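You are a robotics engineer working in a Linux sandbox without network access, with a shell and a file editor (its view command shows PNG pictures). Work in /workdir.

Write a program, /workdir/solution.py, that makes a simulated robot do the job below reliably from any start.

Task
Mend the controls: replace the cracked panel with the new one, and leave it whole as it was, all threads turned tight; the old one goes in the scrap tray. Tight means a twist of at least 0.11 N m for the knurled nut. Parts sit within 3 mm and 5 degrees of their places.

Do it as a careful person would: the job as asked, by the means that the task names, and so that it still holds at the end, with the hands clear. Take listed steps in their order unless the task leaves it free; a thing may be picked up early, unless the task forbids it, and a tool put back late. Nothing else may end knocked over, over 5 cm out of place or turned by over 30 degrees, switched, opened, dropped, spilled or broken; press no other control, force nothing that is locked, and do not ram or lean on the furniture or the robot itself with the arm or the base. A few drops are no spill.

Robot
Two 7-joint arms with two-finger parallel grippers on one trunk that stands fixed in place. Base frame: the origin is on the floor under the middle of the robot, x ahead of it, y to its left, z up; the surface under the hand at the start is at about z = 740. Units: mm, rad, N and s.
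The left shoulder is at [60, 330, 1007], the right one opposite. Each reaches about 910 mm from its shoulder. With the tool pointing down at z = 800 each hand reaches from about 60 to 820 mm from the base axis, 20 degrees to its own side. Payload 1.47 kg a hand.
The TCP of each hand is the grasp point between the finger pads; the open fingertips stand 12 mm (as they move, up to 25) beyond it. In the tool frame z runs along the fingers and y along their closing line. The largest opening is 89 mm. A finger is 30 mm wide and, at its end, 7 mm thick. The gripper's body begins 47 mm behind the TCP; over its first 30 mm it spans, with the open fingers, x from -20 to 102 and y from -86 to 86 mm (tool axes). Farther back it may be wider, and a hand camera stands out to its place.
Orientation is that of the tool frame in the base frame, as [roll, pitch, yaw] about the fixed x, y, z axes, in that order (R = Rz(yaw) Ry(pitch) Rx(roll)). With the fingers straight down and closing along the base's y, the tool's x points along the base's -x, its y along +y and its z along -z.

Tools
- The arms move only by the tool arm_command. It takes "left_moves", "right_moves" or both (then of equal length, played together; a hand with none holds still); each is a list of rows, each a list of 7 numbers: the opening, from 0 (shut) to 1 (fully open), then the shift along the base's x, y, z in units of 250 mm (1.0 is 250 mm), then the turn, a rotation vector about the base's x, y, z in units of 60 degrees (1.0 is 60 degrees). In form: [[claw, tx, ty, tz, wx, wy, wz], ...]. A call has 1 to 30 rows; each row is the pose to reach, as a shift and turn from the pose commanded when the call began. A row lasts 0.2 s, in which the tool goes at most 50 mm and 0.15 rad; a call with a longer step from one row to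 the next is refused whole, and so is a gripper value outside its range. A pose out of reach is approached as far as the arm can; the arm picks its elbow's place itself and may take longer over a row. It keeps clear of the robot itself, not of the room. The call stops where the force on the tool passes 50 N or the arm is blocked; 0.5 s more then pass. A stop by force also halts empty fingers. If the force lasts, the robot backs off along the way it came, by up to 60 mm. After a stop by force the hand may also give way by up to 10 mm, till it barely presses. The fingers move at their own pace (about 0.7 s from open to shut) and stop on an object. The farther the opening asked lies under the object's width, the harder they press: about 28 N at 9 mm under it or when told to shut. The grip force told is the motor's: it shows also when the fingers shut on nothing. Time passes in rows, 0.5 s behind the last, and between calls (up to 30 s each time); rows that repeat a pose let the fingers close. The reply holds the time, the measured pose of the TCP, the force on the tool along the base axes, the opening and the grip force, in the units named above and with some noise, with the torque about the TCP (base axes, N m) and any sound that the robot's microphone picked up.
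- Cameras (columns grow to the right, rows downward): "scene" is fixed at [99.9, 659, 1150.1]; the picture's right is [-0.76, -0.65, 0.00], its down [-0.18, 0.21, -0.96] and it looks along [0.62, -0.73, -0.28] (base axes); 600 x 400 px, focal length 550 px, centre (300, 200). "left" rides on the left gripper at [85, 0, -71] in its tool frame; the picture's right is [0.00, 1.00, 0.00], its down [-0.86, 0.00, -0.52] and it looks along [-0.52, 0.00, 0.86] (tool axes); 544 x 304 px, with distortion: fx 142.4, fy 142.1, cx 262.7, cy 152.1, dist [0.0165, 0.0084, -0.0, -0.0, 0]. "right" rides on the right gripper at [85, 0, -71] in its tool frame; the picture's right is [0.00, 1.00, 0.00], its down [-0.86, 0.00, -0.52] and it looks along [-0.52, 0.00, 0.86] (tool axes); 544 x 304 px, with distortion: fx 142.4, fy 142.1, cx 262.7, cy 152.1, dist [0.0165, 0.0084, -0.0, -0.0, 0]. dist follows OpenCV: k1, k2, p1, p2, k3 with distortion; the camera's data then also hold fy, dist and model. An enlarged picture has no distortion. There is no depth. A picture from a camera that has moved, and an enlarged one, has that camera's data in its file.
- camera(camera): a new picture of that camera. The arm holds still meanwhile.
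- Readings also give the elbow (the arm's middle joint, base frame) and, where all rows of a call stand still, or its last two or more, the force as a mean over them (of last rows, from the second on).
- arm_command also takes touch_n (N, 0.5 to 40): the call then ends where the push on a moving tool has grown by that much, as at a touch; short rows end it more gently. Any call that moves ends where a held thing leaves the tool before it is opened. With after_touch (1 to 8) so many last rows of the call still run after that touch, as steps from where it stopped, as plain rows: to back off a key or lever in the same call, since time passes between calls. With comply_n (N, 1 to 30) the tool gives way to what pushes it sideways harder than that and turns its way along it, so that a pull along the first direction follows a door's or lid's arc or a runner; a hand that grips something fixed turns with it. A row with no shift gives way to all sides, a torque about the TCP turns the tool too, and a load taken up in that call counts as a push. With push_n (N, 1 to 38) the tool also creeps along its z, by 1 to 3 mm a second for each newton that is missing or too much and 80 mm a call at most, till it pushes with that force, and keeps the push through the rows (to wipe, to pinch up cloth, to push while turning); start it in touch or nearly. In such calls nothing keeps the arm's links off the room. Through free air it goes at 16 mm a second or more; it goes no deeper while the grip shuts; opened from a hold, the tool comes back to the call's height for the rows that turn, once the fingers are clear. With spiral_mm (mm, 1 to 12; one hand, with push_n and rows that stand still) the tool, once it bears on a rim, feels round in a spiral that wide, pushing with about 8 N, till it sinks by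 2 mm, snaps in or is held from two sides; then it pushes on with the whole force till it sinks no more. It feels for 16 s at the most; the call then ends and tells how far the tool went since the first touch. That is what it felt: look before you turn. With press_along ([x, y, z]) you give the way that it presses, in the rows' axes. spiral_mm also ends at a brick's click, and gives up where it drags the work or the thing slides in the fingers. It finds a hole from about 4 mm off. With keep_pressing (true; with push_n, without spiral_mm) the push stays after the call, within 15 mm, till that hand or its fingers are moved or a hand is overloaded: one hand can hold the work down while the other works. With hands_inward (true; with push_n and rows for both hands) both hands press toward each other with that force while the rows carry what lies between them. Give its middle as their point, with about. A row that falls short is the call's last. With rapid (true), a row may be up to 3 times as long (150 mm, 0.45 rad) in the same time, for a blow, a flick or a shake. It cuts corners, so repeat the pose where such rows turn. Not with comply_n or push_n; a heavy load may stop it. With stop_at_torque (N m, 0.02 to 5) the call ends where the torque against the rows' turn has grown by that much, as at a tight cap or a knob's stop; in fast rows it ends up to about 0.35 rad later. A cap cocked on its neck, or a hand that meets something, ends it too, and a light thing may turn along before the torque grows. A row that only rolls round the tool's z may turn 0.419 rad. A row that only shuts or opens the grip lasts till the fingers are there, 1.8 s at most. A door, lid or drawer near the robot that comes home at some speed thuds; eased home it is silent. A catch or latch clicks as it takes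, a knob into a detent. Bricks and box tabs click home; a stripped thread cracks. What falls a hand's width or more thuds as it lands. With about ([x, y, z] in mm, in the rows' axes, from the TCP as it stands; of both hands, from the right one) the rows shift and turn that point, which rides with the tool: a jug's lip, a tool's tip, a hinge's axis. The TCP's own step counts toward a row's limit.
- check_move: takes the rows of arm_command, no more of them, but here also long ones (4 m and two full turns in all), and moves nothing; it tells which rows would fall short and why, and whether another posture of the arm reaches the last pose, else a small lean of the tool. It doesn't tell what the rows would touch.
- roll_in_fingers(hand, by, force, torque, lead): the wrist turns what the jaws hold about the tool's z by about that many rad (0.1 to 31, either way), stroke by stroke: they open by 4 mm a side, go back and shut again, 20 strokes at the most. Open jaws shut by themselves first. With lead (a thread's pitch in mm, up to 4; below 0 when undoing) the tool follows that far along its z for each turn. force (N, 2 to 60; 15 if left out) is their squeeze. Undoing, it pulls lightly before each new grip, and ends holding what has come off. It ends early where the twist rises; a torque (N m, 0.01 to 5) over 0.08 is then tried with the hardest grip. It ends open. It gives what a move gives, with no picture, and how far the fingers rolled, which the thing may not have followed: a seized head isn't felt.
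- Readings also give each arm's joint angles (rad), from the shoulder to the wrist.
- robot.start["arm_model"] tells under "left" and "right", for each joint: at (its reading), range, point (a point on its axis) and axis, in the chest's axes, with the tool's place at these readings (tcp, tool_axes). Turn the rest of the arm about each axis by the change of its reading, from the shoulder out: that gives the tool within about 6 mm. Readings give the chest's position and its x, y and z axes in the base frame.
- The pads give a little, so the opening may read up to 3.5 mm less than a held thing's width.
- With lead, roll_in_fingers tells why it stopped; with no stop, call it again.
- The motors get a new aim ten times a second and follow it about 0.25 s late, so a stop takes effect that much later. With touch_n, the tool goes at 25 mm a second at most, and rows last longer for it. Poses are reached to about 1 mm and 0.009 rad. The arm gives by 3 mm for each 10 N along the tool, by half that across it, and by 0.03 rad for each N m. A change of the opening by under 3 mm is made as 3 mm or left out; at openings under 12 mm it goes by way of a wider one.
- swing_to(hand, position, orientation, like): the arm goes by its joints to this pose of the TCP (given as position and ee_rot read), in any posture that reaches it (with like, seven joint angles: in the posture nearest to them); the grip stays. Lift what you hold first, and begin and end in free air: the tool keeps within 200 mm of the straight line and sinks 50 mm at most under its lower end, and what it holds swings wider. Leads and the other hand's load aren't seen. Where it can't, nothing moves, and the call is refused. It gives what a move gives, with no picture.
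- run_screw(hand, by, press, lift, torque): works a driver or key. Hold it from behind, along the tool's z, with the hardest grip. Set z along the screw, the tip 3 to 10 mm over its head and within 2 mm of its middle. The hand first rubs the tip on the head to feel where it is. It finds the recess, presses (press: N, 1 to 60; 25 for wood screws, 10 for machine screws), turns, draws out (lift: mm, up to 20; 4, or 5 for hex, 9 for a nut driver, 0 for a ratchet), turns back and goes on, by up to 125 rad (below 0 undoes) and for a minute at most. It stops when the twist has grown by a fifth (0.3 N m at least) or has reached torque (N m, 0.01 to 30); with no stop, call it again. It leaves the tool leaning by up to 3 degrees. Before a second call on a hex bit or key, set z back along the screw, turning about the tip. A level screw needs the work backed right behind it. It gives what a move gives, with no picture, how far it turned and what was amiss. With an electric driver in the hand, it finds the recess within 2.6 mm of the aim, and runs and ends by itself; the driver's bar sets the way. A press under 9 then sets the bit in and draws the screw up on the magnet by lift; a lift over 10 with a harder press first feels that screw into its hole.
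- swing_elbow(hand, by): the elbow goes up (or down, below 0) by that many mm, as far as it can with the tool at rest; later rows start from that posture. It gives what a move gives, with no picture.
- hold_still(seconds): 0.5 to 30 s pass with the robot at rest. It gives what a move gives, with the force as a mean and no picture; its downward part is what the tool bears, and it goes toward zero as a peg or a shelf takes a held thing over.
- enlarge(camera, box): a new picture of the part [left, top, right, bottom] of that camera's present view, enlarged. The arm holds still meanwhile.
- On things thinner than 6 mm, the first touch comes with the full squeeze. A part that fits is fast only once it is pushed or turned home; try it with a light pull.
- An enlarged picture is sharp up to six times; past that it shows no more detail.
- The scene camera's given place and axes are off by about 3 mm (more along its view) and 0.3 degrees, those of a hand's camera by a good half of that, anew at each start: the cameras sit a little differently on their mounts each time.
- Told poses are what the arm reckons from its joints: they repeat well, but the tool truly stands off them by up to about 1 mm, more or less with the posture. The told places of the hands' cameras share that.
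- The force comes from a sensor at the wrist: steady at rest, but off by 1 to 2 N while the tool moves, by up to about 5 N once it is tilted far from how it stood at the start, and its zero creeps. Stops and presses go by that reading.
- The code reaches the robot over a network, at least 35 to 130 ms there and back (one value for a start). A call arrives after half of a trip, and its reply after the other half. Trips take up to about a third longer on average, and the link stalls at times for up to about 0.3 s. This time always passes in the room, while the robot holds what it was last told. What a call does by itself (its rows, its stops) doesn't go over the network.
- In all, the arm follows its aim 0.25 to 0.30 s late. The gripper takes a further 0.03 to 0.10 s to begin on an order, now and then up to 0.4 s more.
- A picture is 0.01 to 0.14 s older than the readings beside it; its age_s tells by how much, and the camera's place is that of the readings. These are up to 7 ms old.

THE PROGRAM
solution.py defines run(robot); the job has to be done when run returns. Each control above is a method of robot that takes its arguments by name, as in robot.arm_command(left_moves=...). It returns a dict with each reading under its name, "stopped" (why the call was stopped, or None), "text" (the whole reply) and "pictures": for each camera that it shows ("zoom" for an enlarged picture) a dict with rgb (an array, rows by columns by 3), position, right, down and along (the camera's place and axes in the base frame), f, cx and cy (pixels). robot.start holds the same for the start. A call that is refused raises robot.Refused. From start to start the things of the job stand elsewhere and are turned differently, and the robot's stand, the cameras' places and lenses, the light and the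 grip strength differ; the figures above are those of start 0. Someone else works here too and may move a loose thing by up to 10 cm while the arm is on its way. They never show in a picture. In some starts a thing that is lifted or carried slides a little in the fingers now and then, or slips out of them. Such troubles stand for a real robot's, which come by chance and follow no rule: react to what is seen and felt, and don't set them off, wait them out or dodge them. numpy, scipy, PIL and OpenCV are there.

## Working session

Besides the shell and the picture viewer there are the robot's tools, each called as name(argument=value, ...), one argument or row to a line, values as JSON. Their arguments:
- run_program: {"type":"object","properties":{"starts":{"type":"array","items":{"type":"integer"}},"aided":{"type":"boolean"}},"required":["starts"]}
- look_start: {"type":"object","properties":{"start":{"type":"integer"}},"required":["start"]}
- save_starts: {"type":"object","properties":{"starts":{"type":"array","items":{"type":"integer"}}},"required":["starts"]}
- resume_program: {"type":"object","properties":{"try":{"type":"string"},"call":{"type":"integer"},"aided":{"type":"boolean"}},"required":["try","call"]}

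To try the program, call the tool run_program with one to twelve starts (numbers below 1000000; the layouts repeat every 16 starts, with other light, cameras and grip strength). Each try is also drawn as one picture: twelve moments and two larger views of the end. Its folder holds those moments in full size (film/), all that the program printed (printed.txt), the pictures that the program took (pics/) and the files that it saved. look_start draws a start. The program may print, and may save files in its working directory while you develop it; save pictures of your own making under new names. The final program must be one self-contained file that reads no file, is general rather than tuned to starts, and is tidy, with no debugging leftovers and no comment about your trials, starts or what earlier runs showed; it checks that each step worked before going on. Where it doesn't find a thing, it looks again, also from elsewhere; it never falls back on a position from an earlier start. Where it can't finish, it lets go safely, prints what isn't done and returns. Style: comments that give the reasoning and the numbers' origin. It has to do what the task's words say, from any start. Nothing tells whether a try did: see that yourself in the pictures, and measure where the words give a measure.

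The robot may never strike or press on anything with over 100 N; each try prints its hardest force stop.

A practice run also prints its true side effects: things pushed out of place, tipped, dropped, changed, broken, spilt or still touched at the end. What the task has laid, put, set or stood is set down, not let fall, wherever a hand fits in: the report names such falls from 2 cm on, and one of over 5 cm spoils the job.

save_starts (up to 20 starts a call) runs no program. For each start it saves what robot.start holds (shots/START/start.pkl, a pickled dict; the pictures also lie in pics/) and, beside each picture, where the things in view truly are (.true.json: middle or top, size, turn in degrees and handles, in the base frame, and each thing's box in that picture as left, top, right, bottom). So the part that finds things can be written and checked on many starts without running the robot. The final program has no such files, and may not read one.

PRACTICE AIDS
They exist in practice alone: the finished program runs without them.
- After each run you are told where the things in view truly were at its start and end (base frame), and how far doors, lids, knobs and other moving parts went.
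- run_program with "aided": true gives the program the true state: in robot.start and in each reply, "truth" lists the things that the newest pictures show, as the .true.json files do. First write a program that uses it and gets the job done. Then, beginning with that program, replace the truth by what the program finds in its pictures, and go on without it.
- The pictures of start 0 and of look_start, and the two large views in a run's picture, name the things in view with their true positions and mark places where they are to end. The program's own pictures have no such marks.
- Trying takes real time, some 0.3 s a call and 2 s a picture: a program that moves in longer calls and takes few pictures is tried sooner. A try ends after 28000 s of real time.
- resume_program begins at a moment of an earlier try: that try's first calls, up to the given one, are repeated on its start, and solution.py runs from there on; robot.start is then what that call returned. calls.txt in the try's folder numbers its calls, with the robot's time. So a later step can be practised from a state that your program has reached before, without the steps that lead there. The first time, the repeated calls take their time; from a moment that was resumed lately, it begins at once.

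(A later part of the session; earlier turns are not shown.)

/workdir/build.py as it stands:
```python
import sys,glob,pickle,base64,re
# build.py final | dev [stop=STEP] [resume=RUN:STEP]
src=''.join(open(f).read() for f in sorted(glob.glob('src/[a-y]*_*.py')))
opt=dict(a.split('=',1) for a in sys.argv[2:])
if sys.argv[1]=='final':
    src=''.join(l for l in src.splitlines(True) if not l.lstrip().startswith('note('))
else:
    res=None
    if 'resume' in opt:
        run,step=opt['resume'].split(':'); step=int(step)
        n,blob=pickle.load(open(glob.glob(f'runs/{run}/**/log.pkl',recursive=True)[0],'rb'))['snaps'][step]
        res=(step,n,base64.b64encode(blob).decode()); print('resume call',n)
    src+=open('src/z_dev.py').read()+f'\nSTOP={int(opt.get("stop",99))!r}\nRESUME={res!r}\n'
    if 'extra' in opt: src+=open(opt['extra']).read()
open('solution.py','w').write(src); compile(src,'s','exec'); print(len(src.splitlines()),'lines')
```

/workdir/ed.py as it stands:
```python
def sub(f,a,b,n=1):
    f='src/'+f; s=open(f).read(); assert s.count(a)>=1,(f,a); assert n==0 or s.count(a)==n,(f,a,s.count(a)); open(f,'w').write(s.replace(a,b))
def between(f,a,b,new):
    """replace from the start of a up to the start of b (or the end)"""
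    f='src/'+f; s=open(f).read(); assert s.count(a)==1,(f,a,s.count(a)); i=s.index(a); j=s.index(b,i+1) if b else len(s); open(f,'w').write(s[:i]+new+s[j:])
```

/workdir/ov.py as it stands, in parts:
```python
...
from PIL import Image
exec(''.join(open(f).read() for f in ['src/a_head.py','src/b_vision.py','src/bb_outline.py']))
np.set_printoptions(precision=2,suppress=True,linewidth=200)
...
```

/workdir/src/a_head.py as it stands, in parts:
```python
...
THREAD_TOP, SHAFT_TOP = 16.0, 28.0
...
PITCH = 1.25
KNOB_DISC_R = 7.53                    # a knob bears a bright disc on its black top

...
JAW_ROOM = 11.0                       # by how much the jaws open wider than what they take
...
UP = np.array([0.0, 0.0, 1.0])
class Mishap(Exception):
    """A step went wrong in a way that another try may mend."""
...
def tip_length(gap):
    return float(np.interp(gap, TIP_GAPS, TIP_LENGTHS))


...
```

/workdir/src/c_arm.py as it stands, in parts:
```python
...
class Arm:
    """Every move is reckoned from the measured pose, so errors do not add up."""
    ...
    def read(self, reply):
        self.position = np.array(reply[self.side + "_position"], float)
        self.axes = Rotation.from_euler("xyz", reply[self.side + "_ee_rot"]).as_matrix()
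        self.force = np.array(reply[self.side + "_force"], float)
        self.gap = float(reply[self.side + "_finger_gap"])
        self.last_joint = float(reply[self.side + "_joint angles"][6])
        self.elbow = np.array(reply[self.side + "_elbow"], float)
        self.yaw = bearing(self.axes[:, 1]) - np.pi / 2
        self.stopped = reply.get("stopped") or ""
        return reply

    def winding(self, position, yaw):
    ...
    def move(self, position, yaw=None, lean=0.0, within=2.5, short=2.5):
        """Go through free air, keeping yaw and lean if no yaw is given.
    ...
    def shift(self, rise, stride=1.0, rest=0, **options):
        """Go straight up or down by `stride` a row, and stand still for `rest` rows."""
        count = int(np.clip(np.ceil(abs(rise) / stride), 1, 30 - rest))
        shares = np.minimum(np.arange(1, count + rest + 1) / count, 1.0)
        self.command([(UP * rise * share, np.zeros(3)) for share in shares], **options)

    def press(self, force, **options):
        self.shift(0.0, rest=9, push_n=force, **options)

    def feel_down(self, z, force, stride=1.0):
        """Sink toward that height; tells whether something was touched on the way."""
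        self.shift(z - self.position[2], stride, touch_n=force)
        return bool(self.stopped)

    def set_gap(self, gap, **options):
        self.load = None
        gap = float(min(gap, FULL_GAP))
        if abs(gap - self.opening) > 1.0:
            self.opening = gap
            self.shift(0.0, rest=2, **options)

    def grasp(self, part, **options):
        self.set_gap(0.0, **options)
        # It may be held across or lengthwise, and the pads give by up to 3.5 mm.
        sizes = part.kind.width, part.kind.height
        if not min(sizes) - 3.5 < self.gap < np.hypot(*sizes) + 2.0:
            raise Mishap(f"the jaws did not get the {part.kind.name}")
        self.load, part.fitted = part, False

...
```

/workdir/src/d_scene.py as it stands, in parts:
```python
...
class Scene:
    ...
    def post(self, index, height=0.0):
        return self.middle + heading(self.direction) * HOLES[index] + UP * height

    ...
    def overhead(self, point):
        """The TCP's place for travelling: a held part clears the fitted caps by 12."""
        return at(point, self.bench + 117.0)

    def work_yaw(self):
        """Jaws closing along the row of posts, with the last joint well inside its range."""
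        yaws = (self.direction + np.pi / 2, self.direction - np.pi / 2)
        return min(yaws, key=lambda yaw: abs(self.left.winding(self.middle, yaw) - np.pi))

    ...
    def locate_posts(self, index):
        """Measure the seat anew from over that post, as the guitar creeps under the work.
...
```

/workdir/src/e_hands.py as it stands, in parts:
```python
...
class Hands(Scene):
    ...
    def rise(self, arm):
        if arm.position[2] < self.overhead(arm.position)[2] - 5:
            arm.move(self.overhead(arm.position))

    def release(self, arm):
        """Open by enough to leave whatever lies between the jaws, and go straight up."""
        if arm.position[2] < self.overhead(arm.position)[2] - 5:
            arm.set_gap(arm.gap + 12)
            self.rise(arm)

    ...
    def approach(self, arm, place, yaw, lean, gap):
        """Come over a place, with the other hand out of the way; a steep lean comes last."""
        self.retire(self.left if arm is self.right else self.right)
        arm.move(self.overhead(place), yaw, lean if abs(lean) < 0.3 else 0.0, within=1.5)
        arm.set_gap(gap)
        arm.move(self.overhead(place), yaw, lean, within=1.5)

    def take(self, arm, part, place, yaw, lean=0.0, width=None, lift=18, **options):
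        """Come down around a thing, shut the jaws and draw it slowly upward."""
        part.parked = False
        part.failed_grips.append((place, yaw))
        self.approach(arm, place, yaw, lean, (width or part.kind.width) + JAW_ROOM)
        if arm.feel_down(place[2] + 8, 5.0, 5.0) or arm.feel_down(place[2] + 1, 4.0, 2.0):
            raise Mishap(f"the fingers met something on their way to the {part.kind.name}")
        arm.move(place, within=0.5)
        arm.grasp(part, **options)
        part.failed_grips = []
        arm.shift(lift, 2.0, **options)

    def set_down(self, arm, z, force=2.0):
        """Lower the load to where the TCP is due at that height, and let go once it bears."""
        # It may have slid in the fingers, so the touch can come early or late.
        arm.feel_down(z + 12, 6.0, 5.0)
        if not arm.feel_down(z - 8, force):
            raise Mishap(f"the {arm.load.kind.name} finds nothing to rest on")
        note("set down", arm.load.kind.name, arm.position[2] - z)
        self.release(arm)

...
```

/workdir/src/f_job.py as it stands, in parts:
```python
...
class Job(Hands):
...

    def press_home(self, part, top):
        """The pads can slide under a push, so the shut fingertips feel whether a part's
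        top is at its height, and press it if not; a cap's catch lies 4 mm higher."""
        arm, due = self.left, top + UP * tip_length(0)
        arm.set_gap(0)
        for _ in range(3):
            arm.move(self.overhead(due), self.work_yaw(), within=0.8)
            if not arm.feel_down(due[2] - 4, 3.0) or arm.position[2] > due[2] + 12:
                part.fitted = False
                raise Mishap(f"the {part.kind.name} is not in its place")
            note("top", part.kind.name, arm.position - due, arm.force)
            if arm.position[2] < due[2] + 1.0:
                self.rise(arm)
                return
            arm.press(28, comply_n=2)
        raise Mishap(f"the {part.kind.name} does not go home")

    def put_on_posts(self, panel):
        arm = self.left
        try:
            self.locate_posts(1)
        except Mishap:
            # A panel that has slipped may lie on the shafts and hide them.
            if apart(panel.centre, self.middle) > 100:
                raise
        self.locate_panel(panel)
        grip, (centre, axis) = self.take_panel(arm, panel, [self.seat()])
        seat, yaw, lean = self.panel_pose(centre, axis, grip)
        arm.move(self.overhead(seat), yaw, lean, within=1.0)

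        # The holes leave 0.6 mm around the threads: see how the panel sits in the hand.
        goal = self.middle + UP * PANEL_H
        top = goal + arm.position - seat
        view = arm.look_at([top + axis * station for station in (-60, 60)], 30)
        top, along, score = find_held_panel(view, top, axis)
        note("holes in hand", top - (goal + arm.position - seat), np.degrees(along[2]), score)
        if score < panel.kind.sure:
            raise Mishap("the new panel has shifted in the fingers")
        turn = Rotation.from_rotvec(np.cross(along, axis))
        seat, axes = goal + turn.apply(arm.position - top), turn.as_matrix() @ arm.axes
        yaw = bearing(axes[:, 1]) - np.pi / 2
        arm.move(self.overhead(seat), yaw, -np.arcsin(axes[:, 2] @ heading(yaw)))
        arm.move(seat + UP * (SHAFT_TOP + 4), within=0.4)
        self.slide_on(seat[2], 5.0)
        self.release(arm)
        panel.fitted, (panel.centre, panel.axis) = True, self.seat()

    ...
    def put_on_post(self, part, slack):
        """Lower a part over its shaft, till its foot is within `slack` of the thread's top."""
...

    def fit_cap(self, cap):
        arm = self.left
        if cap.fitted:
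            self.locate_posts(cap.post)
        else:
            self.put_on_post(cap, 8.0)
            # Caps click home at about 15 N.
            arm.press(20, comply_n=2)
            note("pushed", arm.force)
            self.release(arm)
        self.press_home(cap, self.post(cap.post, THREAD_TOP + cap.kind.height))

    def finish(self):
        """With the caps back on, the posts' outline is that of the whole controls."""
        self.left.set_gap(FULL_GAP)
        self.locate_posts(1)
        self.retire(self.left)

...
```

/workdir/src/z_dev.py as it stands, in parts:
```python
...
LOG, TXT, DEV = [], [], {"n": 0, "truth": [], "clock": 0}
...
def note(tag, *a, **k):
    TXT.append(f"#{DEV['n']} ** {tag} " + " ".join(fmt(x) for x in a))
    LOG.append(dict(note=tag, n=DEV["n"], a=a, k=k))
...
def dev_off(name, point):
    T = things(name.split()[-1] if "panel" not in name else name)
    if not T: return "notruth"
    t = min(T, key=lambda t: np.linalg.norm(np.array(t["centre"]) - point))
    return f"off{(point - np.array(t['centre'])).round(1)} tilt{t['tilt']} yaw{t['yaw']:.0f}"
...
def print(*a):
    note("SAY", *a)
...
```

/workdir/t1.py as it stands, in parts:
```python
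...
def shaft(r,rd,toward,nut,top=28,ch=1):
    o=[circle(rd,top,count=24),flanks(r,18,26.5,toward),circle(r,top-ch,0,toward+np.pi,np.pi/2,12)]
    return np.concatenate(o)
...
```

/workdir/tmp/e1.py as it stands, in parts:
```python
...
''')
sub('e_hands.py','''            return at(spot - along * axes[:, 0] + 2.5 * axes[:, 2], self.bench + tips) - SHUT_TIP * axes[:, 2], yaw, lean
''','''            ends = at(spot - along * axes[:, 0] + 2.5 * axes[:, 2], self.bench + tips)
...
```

```bash
cd /workdir && timeout 200 python t_snap.py | cut -c1-260 | head -120
```

```text
018_start1
    P20 z823.0 f19 c805 snap | T z837.6 f1 c805 
    P12 z825.3 f2 c806  | P20 z821.7 f18 c805 snap | T z837.5 f1 c805 
    P12 z827.3 f2 c810  | P20 z822.6 f19 c806 snap | T z840.1 f1 c806 
018_start2
    P20 z821.0 f18 c805 snap | T z838.2 f0 c805 
    P20 z820.3 f18 c805 snap | T z838.2 f0 c805 
    P12 z827.8 f1 c810  | P20 z819.9 f19 c806 snap | T z840.9 f0 c806 
019_start0
    
    T z860.1 f1 c0 thud
    
020_start0
    
    T z859.6 f1 c0 thud
    
020_start3
    
    T z859.7 f-0 c0 thud
    
020_start4
    
    
    
020_start6
    
    T z859.8 f0 c0 thud
    
020_start7
    
    
    
020_start9
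    
    T z860.0 f-1 c0 thud
    
021_start10
    P12 z824.9 f1 c806  | P20 z821.7 f18 c805 snap | T z837.9 f0 c805 
    P12 z823.6 f2 c806  | P20 z820.9 f20 c805 snap | T z838.1 f1 c805 
    P12 z827.8 f1 c810  | P20 z823.4 f19 c806 snap | T z840.8 f0 c806 
021_start11
    P12 z823.3 f8 c806  | P20 z822.3 f19 c805 snap | T z837.9 f0 c805 
    P20 z821.6 f16 c805 snap | T z838.1 f1 c805 
    P12 z823.0 f0 c806 snap | P20 z822.3 f20 c806  | T z840.8 f0 c806 
021_start12
    P12 z824.0 f1 c806  | P20 z821.1 f19 c805 snap | T z838.1 f1 c805 
    P12 z824.9 f2 c806  | P20 z822.0 f19 c805 snap | T z837.9 f1 c805 
    P12 z826.3 f1 c810  | P20 z821.8 f19 c806 snap | T z840.8 f1 c806 
021_start13
    P20 z820.5 f18 c805 snap | T z838.1 f1 c805 
    P20 z822.0 f20 c805 snap | T z837.9 f1 c805 
    P12 z827.1 f1 c810  | P20 z822.0 f18 c806 snap | T z840.7 f1 c806 
021_start14
    P12 z825.2 f2 c806  | P20 z821.5 f18 c805 snap | T z838.1 f0 c805 
    P12 z824.6 f2 c806  | P20 z821.2 f20 c805 snap | T z838.0 f0 c805 
    P12 z827.7 f0 c810  | P20 z823.3 f20 c806 snap | T z840.7 f1 c806 
021_start5
    P12 z823.9 f2 c806  | P20 z821.0 f18 c805 snap | T z838.0 f1 c805 
    P12 z824.3 f6 c806  | P20 z821.5 f19 c805 snap | T z837.8 f1 c805 
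    P12 z827.0 f0 c810  | P20 z822.0 f20 c806 snap | T z840.9 f1 c806 
021_start8
    P12 z823.8 f11 c806  | P20 z822.8 f19 c805 snap | T z837.7 f1 c805 
    P12 z824.5 f10 c806  | P20 z823.4 f21 c805 snap | T z837.7 f1 c805 
    P12 z827.6 f1 c810  | P20 z819.8 f17 c806 snap | T z840.5 f1 c806 
024_start11
    P8 z824.2 f8 c806  | P20 z821.3 f18 c805 snap | T z838.0 f1 c805 
    P8 z824.1 f7 c806  | P20 z821.2 f19 c805 snap | T z837.8 f1 c805 
    P8 z828.7 f7 c811  | P20 z822.8 f21 c806 snap | T z840.6 f1 c806 
024_start12
    P8 z824.4 f7 c806  | P20 z820.4 f21 c805 snap | T z837.8 f1 c805 
    P8 z824.2 f7 c806  | P20 z821.1 f19 c805 snap | T z837.6 f1 c805 
    P8 z828.5 f6 c812  | P20 z822.4 f19 c806 snap | T z840.8 f1 c806 
024_start13
    P8 z824.6 f8 c806  | P20 z820.4 f18 c805 snap | T z837.7 f1 c805 
    P8 z824.7 f7 c806  | P20 z823.4 f21 c805 snap | T z837.7 f1 c805 
    P8 z829.3 f8 c811  | P20 z822.2 f19 c806 snap | T z840.7 f1 c806 
024_start14
    P8 z824.6 f9 c806  | P20 z822.3 f19 c805 snap | T z837.9 f0 c805 
    P8 z824.8 f9 c806  | P20 z823.8 f21 c805 snap | T z837.9 f0 c805 
    P8 z829.0 f6 c812  | P20 z822.9 f20 c806 snap | T z840.9 f1 c806 
024_start2
    P8 z824.7 f6 c806  | P20 z818.2 f19 c805 snap | T z838.1 f-0 c805 
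    P8 z823.5 f8 c805  | P20 z820.2 f19 c805 snap | T z838.3 f-0 c805 
    P8 z836.3 f7 c819  | P8 z827.8 f0 c811  | P20 z819.7 f19 c806 snap | T z840.7 f0 c806 
024_start8
    P8 z824.0 f6 c806  | P20 z819.8 f19 c805 snap | T z837.5 f1 c805 
    P8 z824.2 f7 c806  | P20 z817.6 f20 c805 snap | T z837.7 f1 c805 
    P8 z829.0 f8 c811  | P20 z820.8 f18 c806 snap | T z840.3 f1 c806 
026_start112
    
    
    
026_start113
    
    T z860.6 f-0 c0 thud
    
026_start114
    
    T z859.6 f-2 c0 thud
    
026_start115
    
    T z859.5 f1 c0 thud
    
026_start116
    
    T z860.2 f-1 c0 thud
    
026_start120
    
    
    
027_start128
    
    
    
027_start129
    
    
    
```

```bash
cd /workdir && cp -r src old/src_ctx7 && python - <<'EOF'
from ed import *
sub('c_arm.py','''        self.stopped = reply.get("stopped") or ""
''','''        self.stopped = reply.get("stopped") or ""
        self.heard = reply.get("heard") or ""
''')
between('e_hands.py','    def take(self, arm, part','    def set_down(','''    def straddle(self, arm, part, place, yaw, lean=0.0, width=None):
        """Come down around a thing with open jaws."""
        self.approach(arm, place, yaw, lean, (width or part.kind.width) + JAW_ROOM)
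        if arm.feel_down(place[2] + 8, 5.0, 5.0) or arm.feel_down(place[2] + 1, 4.0, 2.0):
            raise Mishap(f"the fingers met something on their way to the {part.kind.name}")
        arm.move(place, within=0.5)

    def take(self, arm, part, place, yaw, lean=0.0, width=None, lift=18, **options):
        """Shut the jaws on a thing and draw it slowly upward."""
        part.parked = False
        part.failed_grips.append((place, yaw))
        self.straddle(arm, part, place, yaw, lean, width)
        arm.grasp(part, **options)
        part.failed_grips = []
        arm.shift(lift, 2.0, **options)

''')
between('f_job.py','    def press_home(','    def put_on_posts(','''    def feel_top(self, part, top):
        """Set the shut fingertips on a fitted part, and tell by how much it stands too high."""
        arm, due = self.left, top + UP * tip_length(0)
        arm.set_gap(0)
        arm.move(self.overhead(due), self.work_yaw(), within=0.8)
        if not arm.feel_down(due[2] - 4, 3.0) or arm.position[2] > due[2] + 12:
            part.fitted = False
            raise Mishap(f"the {part.kind.name} is not in its place")
        note("top", part.kind.name, arm.position - due, arm.force)
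        return arm.position[2] - due[2]

    def firm_press(self):
        self.left.press(28, comply_n=2)

    def press_home(self, part, top):
        """The pads can slide under a push, so the fingertips check it and finish it."""
        for _ in range(3):
            if self.feel_top(part, top) < 1.0:
                self.rise(self.left)
                return
            self.firm_press()
        raise Mishap(f"the {part.kind.name} does not go home")

''')
between('f_job.py','    def fit_cap(','    def finish(','''    def tug(self, cap):
        """Try a cap with a light pull, and take it off again if it comes along.  The pull
        grows by up to 3 N a step, and the switch tip's catch yields from 6 N on."""
        arm = self.left
        self.straddle(arm, cap, self.post(cap.post, THREAD_TOP + cap.kind.grip), self.work_yaw())
        z, unloaded = arm.position[2], arm.force[2]
        arm.set_gap(0)
        for _ in range(10):
            arm.shift(0.5, rest=3)
            note("tug", cap.kind.name, arm.position[2] - z, unloaded - arm.force[2], arm.gap, arm.heard)
            if arm.position[2] > z + 2.5:
                break
            if unloaded - arm.force[2] > 2.0:
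                self.release(arm)
                return
        arm.grasp(cap)
        arm.shift(18, 2.0)
        raise Mishap(f"the {cap.kind.name} has not caught")

    def fit_cap(self, cap):
        """Caps click home at about 15 N.  A knob that has not clicked stands less than a
        millimetre too high, so its height alone proves nothing."""
        arm, clicked = self.left, False
        if cap.fitted:
            self.locate_posts(cap.post)
        else:
            self.put_on_post(cap, 8.0)
            arm.press(20, comply_n=2)
            note("pushed", arm.force, arm.heard)
            clicked = "snap" in arm.heard
            self.release(arm)
        top = self.post(cap.post, THREAD_TOP + cap.kind.height)
        if not clicked:
            self.feel_top(cap, top)
            self.firm_press()
            note("firm", arm.force, arm.heard)
            self.rise(arm)
        self.tug(cap)
        self.press_home(cap, top)

''')
EOF
cat > x_press.py <<'EOF'

# dev: caps off and on again several times; the in-grip push is left out, the fingertip push is varied
def _variant(self):
    arm, v = self.left, DEV["variant"]
    if v == 0: arm.press(28, comply_n=2)
    if v == 1: arm.feel_down(arm.position[2] - 15, 26, 0.5)
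    if v == 2: arm.press(28)
    note("VARIANT", v, arm.position, arm.force, arm.heard, arm.stopped[:40])
Job.firm_press = _variant
_press = Arm.press
def _weak(self, force, **k):
    if force == 20 and DEV.get("weak"):
        DEV["weak"] = False
        self.heard = ""
        return
    _press(self, force, **k)
Arm.press = _weak
def _steps(self):
    out = [("prepare", self.prepare)]
    def setv(v):
        DEV["variant"], DEV["weak"] = v, True
    def show(cap):
        self.locate_posts(cap.post)
        note("RESULT", cap.kind.name, DEV["variant"], dev_off(cap.kind.name, self.post(cap.post, THREAD_TOP + cap.kind.height / 2)))
    for v, i in ((1, 2), (1, 1), (2, 2), (0, 2), (1, 2), (1, 0)):
        cap = self.caps[i]
        out += [("off", partial(self.remove, cap)), ("set", partial(setv, v)), (f"on {cap.kind.name} variant {v}", partial(self.fit_cap, cap)), ("show", partial(show, cap))]
    return out
Job.steps = _steps
EOF
python build.py dev extra=x_press.py
```

```text
1650 lines
```

run_program(
  starts=[147,148,149,150,151,152],
  aided=true,
)

```text
start 147: the program ran to its end; ended at 1426 s after 769 calls; force stops 0; side effects: none; picture: runs/037_start147/film.png
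truly, at the start (base frame, mm): new panel middle [579.0, -22.0, 754.0], turned 4.0 degrees; knurled nut middle [571.0, 200.0, 791.0], turned -90.0 degrees; switch tip middle [571.0, 200.0, 806.0], turned -90.0 degrees; knurled nut middle [578.0, 151.0, 791.0], turned -90.0 degrees; black knob middle [578.0, 151.0, 805.0], turned -90.0 degrees; knurled nut middle [587.0, 92.0, 791.0], turned -90.0 degrees; black knob middle [587.0, 92.0, 805.0], turned -90.0 degrees; cracked panel middle [579.0, 145.0, 784.0], turned -82.0 degrees; scrap tray top [643.0, -135.0, 744.0], turned -90.0 degrees; panel rest middle [579.0, -22.0, 745.0], turned 4.0 degrees; scrap tray middle [643.0, -135.0, 752.0], turned -90.0 degrees; guitar body middle [672.0, 231.0, 774.0], turned -90.0 degrees; gold pole piece middle [569.0, 552.0, 759.0], turned -90.0 degrees; gold pole piece middle [605.0, 552.0, 759.0], turned -90.0 degrees; silver pole piece middle [569.0, 588.0, 759.0], turned -90.0 degrees; gold pole piece middle [641.0, 552.0, 759.0], turned -90.0 degrees
truly, at the end (base frame, mm): new panel middle [579.0, -22.0, 754.0], turned 4.0 degrees; knurled nut middle [570.0, 203.0, 791.0], turned -90.0 degrees; switch tip middle [570.0, 203.0, 806.0], turned -103.0 degrees; knurled nut middle [576.0, 153.0, 791.0], turned -90.0 degrees; black knob middle [576.0, 153.0, 805.0], turned -99.0 degrees; knurled nut middle [584.0, 94.0, 791.0], turned -90.0 degrees; black knob middle [584.0, 94.0, 805.0], turned -101.0 degrees; cracked panel middle [577.0, 147.0, 784.0], turned -83.0 degrees; scrap tray top [643.0, -135.0, 744.0], turned -90.0 degrees; panel rest middle [579.0, -22.0, 745.0], turned 4.0 degrees; guitar body middle [671.0, 233.0, 774.0], turned -91.0 degrees; scrap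 tray middle [643.0, -135.0, 752.0], turned -90.0 degrees; control panel leaflet middle [947.0, 178.0, 873.0], turned -91.0 degrees
DEV done 24 769 9 mishaps

start 148: the program ran to its end; ended at 984 s after 577 calls; force stops 0; side effects: none; picture: runs/037_start148/film.png
truly, at the start (base frame, mm): new panel middle [604.0, -26.0, 754.0], turned -13.0 degrees; knurled nut middle [621.0, 201.0, 791.0], turned -90.0 degrees; switch tip middle [621.0, 201.0, 806.0], turned -90.0 degrees; knurled nut middle [628.0, 151.0, 791.0], turned -90.0 degrees; black knob middle [628.0, 151.0, 805.0], turned -90.0 degrees; knurled nut middle [636.0, 92.0, 791.0], turned -90.0 degrees; black knob middle [636.0, 92.0, 805.0], turned -90.0 degrees; cracked panel middle [629.0, 145.0, 784.0], turned -82.0 degrees; scrap tray top [693.0, -135.0, 744.0], turned -90.0 degrees; panel rest middle [604.0, -26.0, 745.0], turned -13.0 degrees; scrap tray middle [693.0, -135.0, 752.0], turned -90.0 degrees; guitar body middle [722.0, 232.0, 774.0], turned -90.0 degrees; gold pole piece middle [619.0, 552.0, 759.0], turned -90.0 degrees
truly, at the end (base frame, mm): new panel middle [604.0, -26.0, 754.0], turned -13.0 degrees; knurled nut middle [620.0, 200.0, 791.0], turned -90.0 degrees; switch tip middle [620.0, 200.0, 806.0], turned -63.0 degrees; knurled nut middle [627.0, 150.0, 791.0], turned -90.0 degrees; black knob middle [627.0, 150.0, 805.0], turned -90.0 degrees; knurled nut middle [636.0, 91.0, 791.0], turned -90.0 degrees; black knob middle [636.0, 91.0, 805.0], turned -97.0 degrees; cracked panel middle [628.0, 144.0, 784.0], turned -82.0 degrees; scrap tray top [693.0, -135.0, 744.0], turned -90.0 degrees; panel rest middle [604.0, -26.0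, 745.0], turned -13.0 degrees; guitar body middle [721.0, 231.0, 774.0], turned -90.0 degrees; scrap tray middle [693.0, -135.0, 752.0], turned -90.0 degrees; control panel leaflet middle [995.0, 134.0, 873.0], turned -91.0 degrees
DEV done 24 577 4 mishaps

start 149: the program ran to its end; ended at 1327 s after 702 calls; force stops 0; side effects: none; picture: runs/037_start149/film.png
truly, at the start (base frame, mm): new panel middle [720.0, -21.0, 754.0], turned -11.0 degrees; knurled nut middle [621.0, 201.0, 791.0], turned -90.0 degrees; switch tip middle [621.0, 201.0, 806.0], turned -90.0 degrees; knurled nut middle [628.0, 151.0, 791.0], turned -90.0 degrees; black knob middle [628.0, 151.0, 805.0], turned -90.0 degrees; knurled nut middle [636.0, 92.0, 791.0], turned -90.0 degrees; black knob middle [636.0, 92.0, 805.0], turned -90.0 degrees; cracked panel middle [629.0, 145.0, 784.0], turned -82.0 degrees; scrap tray top [693.0, -135.0, 744.0], turned -90.0 degrees
truly, at the end (base frame, mm): new panel middle [720.0, -21.0, 754.0], turned -11.0 degrees; knurled nut middle [621.0, 201.0, 791.0], turned -90.0 degrees; switch tip middle [621.0, 201.0, 806.0], turned -99.0 degrees; knurled nut middle [628.0, 151.0, 791.0], turned -90.0 degrees; black knob middle [628.0, 151.0, 805.0], turned -91.0 degrees; knurled nut middle [636.0, 92.0, 791.0], turned -90.0 degrees; black knob middle [636.0, 92.0, 805.0], turned -90.0 degrees; cracked panel middle [629.0, 145.0, 784.0], turned -82.0 degrees; scrap tray top [693.0, -135.0, 744.0], turned -90.0 degrees; guitar body middle [722.0, 232.0, 774.0], turned -90.0 degrees; panel rest middle [720.0, -21.0, 745.0], turned -11.0 degrees; scrap tray middle [693.0, -135.0, 752.0], turned -90.0 degrees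; control panel leaflet middle [977.0, 156.0, 873.0], turned -90.0 degrees
DEV done 24 702 7 mishaps

start 150: the program ran to its end; ended at 990 s after 577 calls; force stops 0; side effects: none; picture: runs/037_start150/film.png
truly, at the start (base frame, mm): new panel middle [487.0, 31.0, 754.0], turned 12.0 degrees; knurled nut middle [521.0, 250.0, 791.0], turned -90.0 degrees; switch tip middle [521.0, 250.0, 806.0], turned -90.0 degrees; black knob middle [528.0, 201.0, 805.0], turned -90.0 degrees; black knob middle [537.0, 142.0, 805.0], turned -90.0 degrees; cracked panel middle [529.0, 195.0, 784.0], turned -82.0 degrees; scrap tray top [593.0, -85.0, 744.0], turned -90.0 degrees; guitar body middle [622.0, 281.0, 774.0], turned -90.0 degrees; panel rest middle [487.0, 31.0, 745.0], turned 12.0 degrees; scrap tray middle [593.0, -85.0, 752.0], turned -90.0 degrees; gold pole piece middle [555.0, 602.0, 759.0], turned -90.0 degrees; gold pole piece middle [519.0, 602.0, 759.0], turned -90.0 degrees; gold pole piece middle [591.0, 602.0, 759.0], turned -90.0 degrees; gold pole piece middle [627.0, 602.0, 759.0], turned -90.0 degrees; pole holder middle [573.0, 620.0, 747.0], turned 0.0 degrees; silver pole piece middle [555.0, 638.0, 759.0], turned -90.0 degrees
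truly, at the end (base frame, mm): new panel middle [487.0, 31.0, 754.0], turned 12.0 degrees; knurled nut middle [521.0, 248.0, 791.0], turned -89.0 degrees; switch tip middle [521.0, 248.0, 806.0], turned -103.0 degrees; knurled nut middle [528.0, 198.0, 791.0], turned -89.0 degrees; black knob middle [528.0, 198.0, 805.0], turned -102.0 degrees; knurled nut middle [537.0, 139.0, 791.0], turned -89.0 degrees; black knob middle [537.0, 139.0, 805.0], turned -90.0 degrees; cracked panel middle [529.0, 193.0, 784.0], turned -82.0 degrees; scrap tray top [593.0, -85.0, 744.0], turned -90.0 degrees; panel rest middle [487.0, 31.0, 745.0], turned 12.0 degrees; guitar body middle [622.0, 280.0, 774.0], turned -90.0 degrees; scrap tray middle [593.0, -85.0, 752.0], turned -90.0 degrees; control panel leaflet middle [890.0, 205.0, 873.0], turned -87.0 degrees
DEV done 24 577 4 mishaps

start 151: the program ran to its end; ended at 1363 s after 721 calls; force stops 0; side effects: none; picture: runs/037_start151/film.png
truly, at the start (base frame, mm): new panel middle [644.0, -91.0, 754.0], turned 2.0 degrees; knurled nut middle [571.0, 151.0, 791.0], turned -90.0 degrees; switch tip middle [571.0, 151.0, 806.0], turned -90.0 degrees; knurled nut middle [578.0, 101.0, 791.0], turned -90.0 degrees; black knob middle [578.0, 101.0, 805.0], turned -90.0 degrees; knurled nut middle [586.0, 42.0, 791.0], turned -90.0 degrees; black knob middle [586.0, 42.0, 805.0], turned -90.0 degrees; cracked panel middle [579.0, 95.0, 784.0], turned -82.0 degrees; scrap tray top [643.0, -185.0, 744.0], turned -90.0 degrees; scrap tray middle [643.0, -185.0, 752.0], turned -90.0 degrees; panel rest middle [644.0, -91.0, 745.0], turned 2.0 degrees; guitar body middle [672.0, 182.0, 774.0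], turned -90.0 degrees; gold pole piece middle [569.0, 502.0, 759.0], turned -90.0 degrees; gold pole piece middle [605.0, 502.0, 759.0], turned -90.0 degrees; silver pole piece middle [569.0, 538.0, 759.0], turned -90.0 degrees; gold pole piece middle [641.0, 502.0, 759.0], turned -90.0 degrees
truly, at the end (base frame, mm): new panel middle [644.0, -91.0, 754.0], turned 2.0 degrees; knurled nut middle [571.0, 148.0, 791.0], turned -89.0 degrees; switch tip middle [571.0, 148.0, 806.0], turned -101.0 degrees; knurled nut middle [579.0, 99.0, 791.0], turned -89.0 degrees; black knob middle [579.0, 99.0, 805.0], turned -91.0 degrees; knurled nut middle [587.0, 40.0, 791.0], turned -89.0 degrees; black knob middle [587.0, 40.0, 805.0], turned -91.0 degrees; cracked panel middle [579.0, 93.0, 784.0], turned -82.0 degrees; scrap tray top [643.0, -185.0, 744.0], turned -90.0 degrees; guitar body middle [672.0, 180.0, 774.0], turned -90.0 degrees; panel rest middle [644.0, -91.0, 745.0], turned 2.0 degrees; scrap tray middle [643.0, -185.0, 752.0], turned -90.0 degrees; control panel leaflet middle [930.0, 121.0, 873.0], turned -91.0 degrees
DEV done 24 721 7 mishaps

start 152: the program ran to its end; ended at 1140 s after 629 calls; force stops 0; side effects: none; picture: runs/037_start152/film.png
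truly, at the start (base frame, mm): new panel middle [655.0, -119.0, 754.0], turned 6.0 degrees; knurled nut middle [571.0, 101.0, 791.0], turned -90.0 degrees; switch tip middle [571.0, 101.0, 806.0], turned -90.0 degrees; knurled nut middle [578.0, 51.0, 791.0], turned -90.0 degrees; black knob middle [578.0, 51.0, 805.0], turned -90.0 degrees; knurled nut middle [587.0, -8.0, 791.0], turned -90.0 degrees; black knob middle [587.0, -8.0, 805.0], turned -90.0 degrees; cracked panel middle [579.0, 45.0, 784.0], turned -82.0 degrees; scrap tray top [643.0, -235.0, 744.0], turned -90.0 degrees; guitar body middle [672.0, 132.0, 774.0], turned -90.0 degrees; gold pole piece middle [569.0, 452.0, 759.0], turned -90.0 degrees; gold pole piece middle [605.0, 452.0, 759.0], turned -90.0 degrees; silver pole piece middle [569.0, 488.0, 759.0], turned -90.0 degrees; silver pole piece middle [605.0, 488.0, 759.0], turned -90.0 degrees; pole holder middle [623.0, 470.0, 747.0], turned 0.0 degrees; silver pole piece middle [641.0, 488.0, 759.0], turned -90.0 degrees
truly, at the end (base frame, mm): new panel middle [655.0, -119.0, 754.0], turned 6.0 degrees; knurled nut middle [570.0, 104.0, 791.0], turned -91.0 degrees; switch tip middle [570.0, 104.0, 806.0], turned -154.0 degrees; knurled nut middle [576.0, 54.0, 791.0], turned -91.0 degrees; black knob middle [576.0, 54.0, 805.0], turned -101.0 degrees; knurled nut middle [583.0, -5.0, 791.0], turned -91.0 degrees; black knob middle [583.0, -5.0, 805.0], turned -94.0 degrees; cracked panel middle [577.0, 48.0, 784.0], turned -83.0 degrees; scrap tray top [643.0, -235.0, 744.0], turned -90.0 degrees; panel rest middle [655.0, -119.0, 745.0], turned 6.0 degrees; guitar body middle [672.0, 133.0, 774.0], turned -91.0 degrees;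 scrap tray middle [643.0, -235.0, 752.0], turned -90.0 degrees; control panel leaflet middle [934.0, 28.0, 873.0], turned -92.0 degrees
DEV done 24 629 5 mishaps
```

```bash
cd /workdir && for s in 147 148 149 150 151 152; do echo "=== $s"; grep -E '\*\* (top|VARIANT|SAY|RESULT|pushed|tug)|==== .* on ' runs/037_start$s/log.txt | python -c "
import sys,re
out=[]
for l in sys.stdin:
    l=l.strip()
    if '====' in l: print(' | '.join(out)); out=[l.split('====')[1]]; continue
    t=l.split('** ')[1]
    if t.startswith('top'):
        m=re.findall(r'-?\d+\.\d*',t); out.append('top %s'%m[2])
    elif t.startswith('VARIANT'):
        m=re.findall(r'-?\d+\.\d*',t); out.append('V z%s f%s %s'%(m[2],m[5],' '.join(w for w in ('snap','thud','pop') if w in t)))
    elif t.startswith('tug'):
        m=re.findall(r'-?\d+\.\d*',t); 
        if out and out[-1].startswith('tug'): out[-1]+=' %.1f'%float(m[1])+('^%.1f'%float(m[0]) if abs(float(m[0]))>.5 else '')
        else: out.append('tug %.1f'%float(m[1]))
    elif t.startswith('pushed'): out.append('P'+(' snap' if 'snap' in t else ''))
    elif t.startswith('SAY'): out.append(t[18:].upper())
    else: out.append(t[-36:])
print(' | '.join(out))
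"; done
```

```text
=== 147

 3 on switch tip variant 1 | P | top 4.93 | V z844.3 f21.4  | tug -0.3 0.2^0.7 0.5^1.2 0.5^1.2 0.9^1.6 2.4^2.3 | top 5.83 | V z844.8 f22.1  | top 4.33 | V z845.1 f3.7  | top 4.33 | V z844.2 f23.5  | THE SWITCH TIP DOES NOT GO HOME. | top 4.53 | V z844.5 f23.9  | tug 0.0 -0.1^0.6 0.4^1.1 0.7^1.6 1.1^2.2 2.3^2.4 | top 5.63 | V z845.1 f21.6  | top 4.33 | V z844.4 f23.4  | top 3.83 | V z844.8 f2.8  | THE SWITCH TIP DOES NOT GO HOME. | top 4.13 | V z844.1 f23.6  | tug 0.0 -0.1^1.0 0.0^1.0 0.5^1.4 2.4^1.7 | top 5.53 | V z844.6 f21.1  | top 4.23 | V z844.4 f23.2  | top 3.73 | V z844.9 f2.5  | THE SWITCH TIP DOES NOT GO HOME. | top 3.93 | V z844.1 f23.5  | tug 0.1 0.1^1.4 0.6^1.8 0.9^2.2 1.2^2.6 | THE SWITCH TIP HAS NOT CAUGHT. | P snap | tug -0.2 0.0 2.3 | top -0.57 |  tip 1 off[0.7 0.2 0.3] tilt1 yaw-97
 7 on knob variant 1 | P | top 0.93 | V z837.8 f-0.2 snap | tug -0.1 3.1 | top -0.17 | b 1 off[-0.   0.6 -0.2] tilt0 yaw-99
 11 on switch tip variant 2 | P | top 4.23 | V z844.6 f28.9  | tug 0.1 0.1^0.6 0.4^1.1 0.7^1.6 1.1^1.9 2.3^2.1 | top 5.63 | V z845.8 f29.  | top 4.13 | V z844.5 f29.1  | top 3.83 | V z843.9 f27.2  | THE SWITCH TIP DOES NOT GO HOME. | top 5.03 | V z845.1 f28.5  | tug -2.6 -0.3^1.5 -0.2^1.5 1.3^2.0 1.5^2.7 | THE SWITCH TIP HAS NOT CAUGHT. | P snap | tug 2.1 | top -0.77 |  tip 2 off[0.3 0.1 0.3] tilt1 yaw-97
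 15 on switch tip variant 0 | P | top 4.43 | V z839.8 f28. snap | tug -0.4 2.2 | top -0.67 |  tip 0 off[0.3 0.  0.3] tilt0 yaw-99
 19 on switch tip variant 1 | P | top 4.43 | V z844.7 f21.6  | tug 0.0 0.0^0.7 0.5^1.2 0.8^1.5 0.9^1.8 2.3^2.0 | top 6.03 | V z844.8 f19.6  | top 4.03 | V z844.5 f22.  | top 3.93 | V z844.3 f21.4  | THE SWITCH TIP DOES NOT GO HOME. | top 4.43 | V z844.8 f21.8  | tug 0.0 0.1 0.0 0.4^1.0 0.7^1.4 0.8^1.7 2.5^2.1 | top 5.73 | V z844.9 f19.1  | top 4.23 | V z844.4 f21.  | top 4.23 | V z844.3 f21.3  | THE SWITCH TIP DOES NOT GO HOME. | top 4.33 | V z844.4 f21.1  | tug -0.3 -0.2 -0.2 0.2^1.0 0.5^1.5 0.7^1.8 -1.7^5.2 | THE SWITCH TIP HAS NOT CAUGHT. | P snap | tug 2.1 | top -0.47 |  1 off[ 0.6 -0.2  0.3] tilt0 yaw-103
 23 on knob variant 1 | P | top 0.83 | V z837.4 f21.6 snap | tug 1.9 2.9 | top -0.47 |  1 off[ 0.8  0.2 -0.2] tilt0 yaw-101
=== 148

 3 on switch tip variant 1 | P | top 5.12 | V z845.5 f22.3  | tug -0.3 0.3^1.0 0.2^1.0 0.6^1.4 0.8^1.5 2.7^2.8 | THE SWITCH TIP HAS NOT CAUGHT. | P snap | tug 0.0 2.4 | top -0.48 |  1 off[ 0.4 -0.2  0.8] tilt1 yaw-100
 7 on knob variant 1 | P | top 1.12 | V z838.4 f0.9 snap | tug -0.8 2.3 | top -0.08 | b 1 off[ 0.2 -0.9  0.3] tilt0 yaw-90
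 11 on switch tip variant 2 | P | top 5.42 | V z845.5 f27.6  | tug -0.2 -0.2 0.2^0.9 0.5^1.2 0.5^1.5 -1.4^4.8 | THE SWITCH TIP HAS NOT CAUGHT. | P snap | tug -0.1 2.9 | top -0.38 |  2 off[ 0.3 -0.4  0.8] tilt1 yaw-102
 15 on switch tip variant 0 | P | top 4.52 | V z840.4 f27.6 snap | tug -1.0 -0.3 -0.3 2.4 | top -0.48 |  0 off[-0.  -0.7  0.8] tilt1 yaw-102 | THE SWITCH TIP SLIPPED OUT OF THE FINGERS.
 19 on switch tip variant 1 | P | top 5.02 | V z845.3 f21.7  | tug 0.4 0.2^0.6 0.8^1.1 0.8^1.4 1.4^1.7 1.5^1.9 -1.4^5.1 | THE SWITCH TIP HAS NOT CAUGHT. | P snap | tug 0.0 2.1 | top -0.38 | p 1 off[-0.3 -1.1  0.8] tilt1 yaw-63
 23 on knob variant 1 | P | top 0.92 | V z838.2 f20.8 snap | tug 2.0 2.8 | top -0.18 | b 1 off[-0.1 -1.   0.3] tilt0 yaw-97
=== 149

 3 on switch tip variant 1 | P | top 4.63 | V z845.2 f21.8  | tug 0.0 0.0^0.7 0.2^1.1 0.6^1.7 1.2^2.2 2.4^2.4 | top 5.43 | V z845.3 f20.2  | top 4.33 | V z845. f22.1  | top 4.13 | V z844.8 f21.6  | THE SWITCH TIP DOES NOT GO HOME. | top 4.13 | V z844.7 f21.7  | tug 0.0 0.0 0.3^1.0 0.7^1.7 0.9^2.0 2.4^2.1 | top 5.73 | V z845.5 f19.6  | top 4.53 | V z845.1 f21.1  | top 3.73 | V z844.6 f21.4  | THE SWITCH TIP DOES NOT GO HOME. | top 3.83 | V z844.6 f21.5  | tug -0.7 0.1^0.8 0.1^0.8 0.3^1.1 0.6^1.5 1.0^1.9 2.3^2.2 | top 5.73 | V z844.7 f18.  | top 3.73 | V z844.4 f21.3  | top 3.73 | V z844.5 f22.1  | THE SWITCH TIP DOES NOT GO HOME. | top 3.83 | V z844.6 f22.  | tug -0.2 0.0^0.9 0.4^1.5 0.7^1.9 0.8^2.4 2.4^2.7 | THE SWITCH TIP HAS NOT CAUGHT. | P snap | tug 2.4 | top -0.67 |  tip 1 off[1.3 0.4 0.8] tilt1 yaw-94
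 7 on knob variant 1 | P | top 0.73 | V z837.8 f22.4 snap | tug -0.1 2.4 | top -0.47 | knob 1 off[1.3 1.  0.3] tilt0 yaw-91
 11 on switch tip variant 2 | P | top 4.43 | V z844.9 f27.4  | tug -0.4 -0.1^0.7 -0.4^0.7 0.0^1.2 0.5^1.4 0.7^1.9 2.1^2.0 | top 5.73 | V z845.8 f27.7  | top 4.03 | V z844.7 f27.2  | top 3.83 | V z844.5 f28.7  | THE SWITCH TIP DOES NOT GO HOME. | top 4.93 | V z845.6 f28.  | tug -0.4 -0.3 0.1^1.0 0.2^1.3 0.6^1.7 -2.3^4.8 | THE SWITCH TIP HAS NOT CAUGHT. | P snap | tug 0.0 2.2 | top -0.77 |  tip 2 off[1.8 0.9 0.8] tilt1 yaw-96
 15 on switch tip variant 0 | P | top 5.03 | V z840.3 f26.9 snap | tug -0.2 -0.2 2.6 | top -0.67 |  tip 0 off[1.7 1.1 0.8] tilt1 yaw-97
 19 on switch tip variant 1 | P | top 4.33 | V z845.1 f20.5  | tug -0.1 0.0^1.0 0.3^1.5 0.7^1.6 0.8^1.9 0.8^2.1 2.4^2.8 | THE SWITCH TIP HAS NOT CAUGHT. | P snap | tug 0.0 2.3 | top -0.87 |  tip 1 off[1.3 0.4 0.8] tilt1 yaw-99
 23 on knob variant 1 | P | top 0.73 | V z837.6 f20.7 snap | tug -0.1 2.3 | top -0.57 | knob 1 off[1.5 0.6 0.3] tilt0 yaw-90
=== 150

 3 on switch tip variant 1 | THE JAWS DID NOT GET THE SWITCH TIP. | P | top 4.92 | V z845.6 f3.4  | tug -0.2 -0.3 -0.2 -0.1 0.2^1.6 0.3^1.6 -1.0^4.0 | THE SWITCH TIP HAS NOT CAUGHT. | P snap | tug 0.0 2.5 | top -0.68 |  1 off[ 0.4 -0.5  0.2] tilt1 yaw-101
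 7 on knob variant 1 | P | top 0.92 | V z837.6 f1.8 snap | tug 2.1 | top -0.48 |  1 off[-0.4 -0.6 -0.3] tilt0 yaw-103
 11 on switch tip variant 2 | P | top 5.02 | V z845. f27.5  | tug 0.1 0.2 0.5^0.7 0.8^1.6 0.9^1.6 0.9^1.6 -1.0^4.6 | THE SWITCH TIP HAS NOT CAUGHT. | P snap | tug 0.1 0.1 2.1 | top -0.48 |  2 off[ 0.2 -0.7  0.2] tilt1 yaw-103
 15 on switch tip variant 0 | P | top 4.62 | V z839.6 f27.8 snap | tug 0.1 2.6 | top -0.68 |  0 off[ 0.2 -0.7  0.2] tilt0 yaw-102
 19 on switch tip variant 1 | P | top 5.02 | V z845.6 f3.6  | tug -0.2 0.0 0.0 0.2 0.7^1.4 0.6^1.4 -0.7^3.9 | THE SWITCH TIP HAS NOT CAUGHT. | P snap | tug -0.3 0.2 0.3 3.3 | top -0.48 |  1 off[ 0.  -0.4  0.2] tilt1 yaw-103
 23 on knob variant 1 | P | top 0.72 | V z837.7 f2.4 snap | tug -0.2 2.4 | top -0.38 | b 1 off[ 0.1  0.2 -0.3] tilt0 yaw-90
=== 151

 3 on switch tip variant 1 | P | top 4.92 | V z845.2 f23.3  | tug -0.1 0.0 0.3^0.9 0.7^1.2 1.0^1.7 2.4^2.0 | top 5.92 | V z845.5 f21.4  | top 4.42 | V z845. f22.8  | top 4.22 | V z844.7 f24.  | THE SWITCH TIP DOES NOT GO HOME. | top 4.42 | V z845. f23.1  | tug -0.2 0.1^0.7 0.4^1.1 0.7^1.4 0.8^1.7 1.0^1.9 -2.1^4.8 | THE SWITCH TIP HAS NOT CAUGHT. | P snap | tug 2.1 | top -0.48 | p 1 off[-0.3 -0.5  0.6] tilt0 yaw-94
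 7 on knob variant 1 | P | top 0.72 | V z837.8 f24. snap | tug -0.2 -0.2 3.1 | top -0.28 | b 1 off[ 0.  -1.   0.1] tilt0 yaw-91
 11 on switch tip variant 2 | P | top 5.32 | V z845.6 f27.9  | tug 0.2 0.2^1.2 0.5^1.5 0.5^1.7 0.7^2.2 2.6^2.7 | THE SWITCH TIP HAS NOT CAUGHT. | P snap | tug -0.3 2.3 | top -0.68 | p 2 off[-0.1 -0.7  0.6] tilt1 yaw-97
 15 on switch tip variant 0 | P | top 4.82 | V z840.1 f27.7 snap | tug 0.3 2.8 | top -0.58 | p 0 off[ 0.1 -0.8  0.6] tilt0 yaw-97
 19 on switch tip variant 1 | P | top 4.92 | V z845.3 f23.  | tug -0.2 -0.2 1.3 1.6^0.9 1.8^1.3 2.1^1.6 | top 5.72 | V z845.5 f20.5  | top 4.22 | V z844.7 f22.6  | top 3.62 | V z844.2 f23.2  | THE SWITCH TIP DOES NOT GO HOME. | top 4.12 | V z844.7 f23.3  | tug -0.4 -0.1^0.9 0.3^1.4 0.7^1.7 0.9^2.1 2.2^2.1 | top 5.72 | V z845.8 f21.2  | top 4.52 | V z845. f23.5  | top 4.22 | V z844.7 f23.7  | THE SWITCH TIP DOES NOT GO HOME. | top 4.72 | V z845.3 f23.4  | tug 0.0 0.1 0.3^1.0 0.6^1.4 1.0^1.7 2.3^2.1 | top 5.72 | V z845.6 f23.  | top 4.82 | V z845.4 f23.3  | top 4.42 | V z844.7 f23.6  | THE SWITCH TIP DOES NOT GO HOME. | top 4.62 | V z845. f22.9  | tug -0.3 0.0^0.8 -0.1^0.8 0.4^1.2 0.6^2.0 0.8^2.2 -2.5^5.4 | THE SWITCH TIP HAS NOT CAUGHT. | P snap | tug 2.1 | top -0.28 |  1 off[-0.1 -1.   0.6] tilt0 yaw-101
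 23 on knob variant 1 | P | top 0.92 | V z838. f23. snap | tug -0.2 0.1 0.1 2.8 | top -0.18 | b 1 off[ 0.1 -1.9  0.1] tilt0 yaw-91
=== 152

 3 on switch tip variant 1 | THE JAWS DID NOT GET THE SWITCH TIP. | P | top 4.66 | V z844. f22.1  | tug -0.1 0.2^0.8 0.3^1.4 0.1^1.4 0.8^1.8 1.9^2.3 1.9^2.6 | THE SWITCH TIP HAS NOT CAUGHT. | P snap | tug -0.1 2.1 | top -0.64 | tip 1 off[1.1 0.3 0.3] tilt1 yaw-150
 7 on knob variant 1 | P | top 0.86 | V z837.6 f21.7 snap | tug -0.9 0.3 1.6 1.5 3.7 | top -0.14 |  1 off[ 0.8  0.4 -0.2] tilt0 yaw-101
 11 on switch tip variant 2 | P | top 4.66 | V z844.7 f27.5  | tug -0.4 -0.1 0.7^0.9 1.0^1.0 1.7^2.3 1.8^2.3 1.4^2.4 -1.9^5.4 | THE SWITCH TIP HAS NOT CAUGHT. | P snap | tug 0.2 2.9 | top -0.54 | tip 2 off[0.8 0.  0.3] tilt1 yaw-151
 15 on switch tip variant 0 | P | top 4.96 | V z839.9 f27.2 snap | tug -0.1 0.0^0.7 2.4^0.7 | top -0.44 | tip 0 off[0.5 0.2 0.3] tilt1 yaw-150
 19 on switch tip variant 1 | P | top 4.56 | V z844.5 f23.9  | tug 0.2 0.2 0.4 0.8^0.6 1.0^0.8 2.6^1.7 | top 5.56 | V z844.6 f20.  | top 3.96 | V z844.3 f24.  | top 3.76 | V z843.9 f23.7  | THE SWITCH TIP DOES NOT GO HOME. | top 3.96 | V z844.3 f23.3  | tug -0.8 -0.9 0.4 0.3 1.3^1.3 1.3^1.3 2.1^1.9 | top 5.76 | V z844.7 f21.5  | top 4.16 | V z844.5 f23.  | top 3.46 | V z844. f23.2  | THE SWITCH TIP DOES NOT GO HOME. | top 4.26 | V z844.5 f23.9  | tug -0.2 -0.1 1.3^0.6 1.5^1.1 1.4^1.3 1.9^1.7 2.1^2.5 | top 5.76 | V z843.9 f19.6  | top 1.96 | V z840.2 f19.7 snap | top -0.44 |  1 off[ 0.9 -0.1  0.3] tilt0 yaw-154
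 23 on knob variant 1 | P | top 0.76 | V z837.6 f21.8 snap | tug 0.5 0.4 2.2 | top -0.44 | b 1 off[ 0.8 -0.4 -0.2] tilt0 yaw-94
```

```bash
cd /workdir && python - <<'EOF'
from ed import *
sub('f_job.py','''    def firm_press(self):
        self.left.press(28, comply_n=2)

''','')
sub('f_job.py','''        """The pads can slide under a push, so the fingertips check it and finish it."""
''','''        """The pads can slide under a push, so the fingertips check it and finish it.
        They give way sideways, or a tall cap jams on its shaft."""
''')
sub('f_job.py','''            self.firm_press()
        raise''','''            self.left.press(FIRM_PUSH, comply_n=2)
        raise''')
sub('f_job.py','''            self.firm_press()
            note("firm"''','''            arm.press(FIRM_PUSH, comply_n=2)
            note("firm"''')
sub('f_job.py','''            if arm.position[2] > z + 2.5:
                break
''','''            # On a cap that holds, the hand rises by 0.7 mm at the most.
            if arm.position[2] > z + 1.3:
                break
''')
sub('a_head.py','''KNOB_DISC_R = 7.53 ''','''FIRM_PUSH = 28.0                      # about twice what makes a cap click home
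KNOB_DISC_R = 7.53 ''')
EOF
cat > x_press.py <<'EOF'

# dev: caps off and on again several times; the first pushes are left out
_press = Arm.press
def _weak(self, force, **k):
    if force >= 20 and DEV.get("weak", 0) > 0:
        DEV["weak"] -= 1
        self.heard = ""
        return
    _press(self, force, **k)
Arm.press = _weak
def _steps(self):
    out = [("prepare", self.prepare)]
    def setv(v):
        DEV["weak"] = v
    def show(cap):
        self.locate_posts(cap.post)
        note("RESULT", cap.kind.name, dev_off(cap.kind.name, self.post(cap.post, THREAD_TOP + cap.kind.height / 2)))
    for v, i in ((1, 2), (2, 1), (1, 2), (2, 0), (2, 2), (1, 1), (1, 2)):
        cap = self.caps[i]
        out += [("off", partial(self.remove, cap)), ("set", partial(setv, v)), (f"on {cap.kind.name} skip {v}", partial(self.fit_cap, cap)), ("show", partial(show, cap))]
    return out
Job.steps = _steps
EOF
cat > lgt.py <<'EOF'
import sys,re,glob
for d in sorted(glob.glob('runs/'+sys.argv[1]+'*')):
    print('===',d[5:]); out=[]
    for l in open(d+'/log.txt'):
        l=l.strip()
        if '====' in l and ' on ' in l: 
            if out: print(' | '.join(out))
            out=[l.split('====')[1]]; continue
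        if '** ' not in l: continue
        t=l.split('** ')[1]; m=re.findall(r'-?\d+\.\d*',t); w=' '.join(w for w in ('snap','thud','pop') if w in t)
        if t.startswith('top'): out.append('top %s'%m[2])
        elif t.startswith('firm'): out.append('F '+w)
        elif t.startswith('tug'):
            s=' %.1f'%float(m[1])+('^%.1f'%float(m[0]) if abs(float(m[0]))>.5 else '')+w
            if out and out[-1].startswith('tug'): out[-1]+=s
            else: out.append('tug'+s)
        elif t.startswith('pushed'): out.append('P '+w)
        elif t.startswith('SAY'): out.append(t[18:].upper())
        elif t.startswith('RESULT'): out.append(t[t.find('off'):])
    print(' | '.join(out))
EOF
python build.py dev extra=x_press.py
```

```text
1643 lines
```

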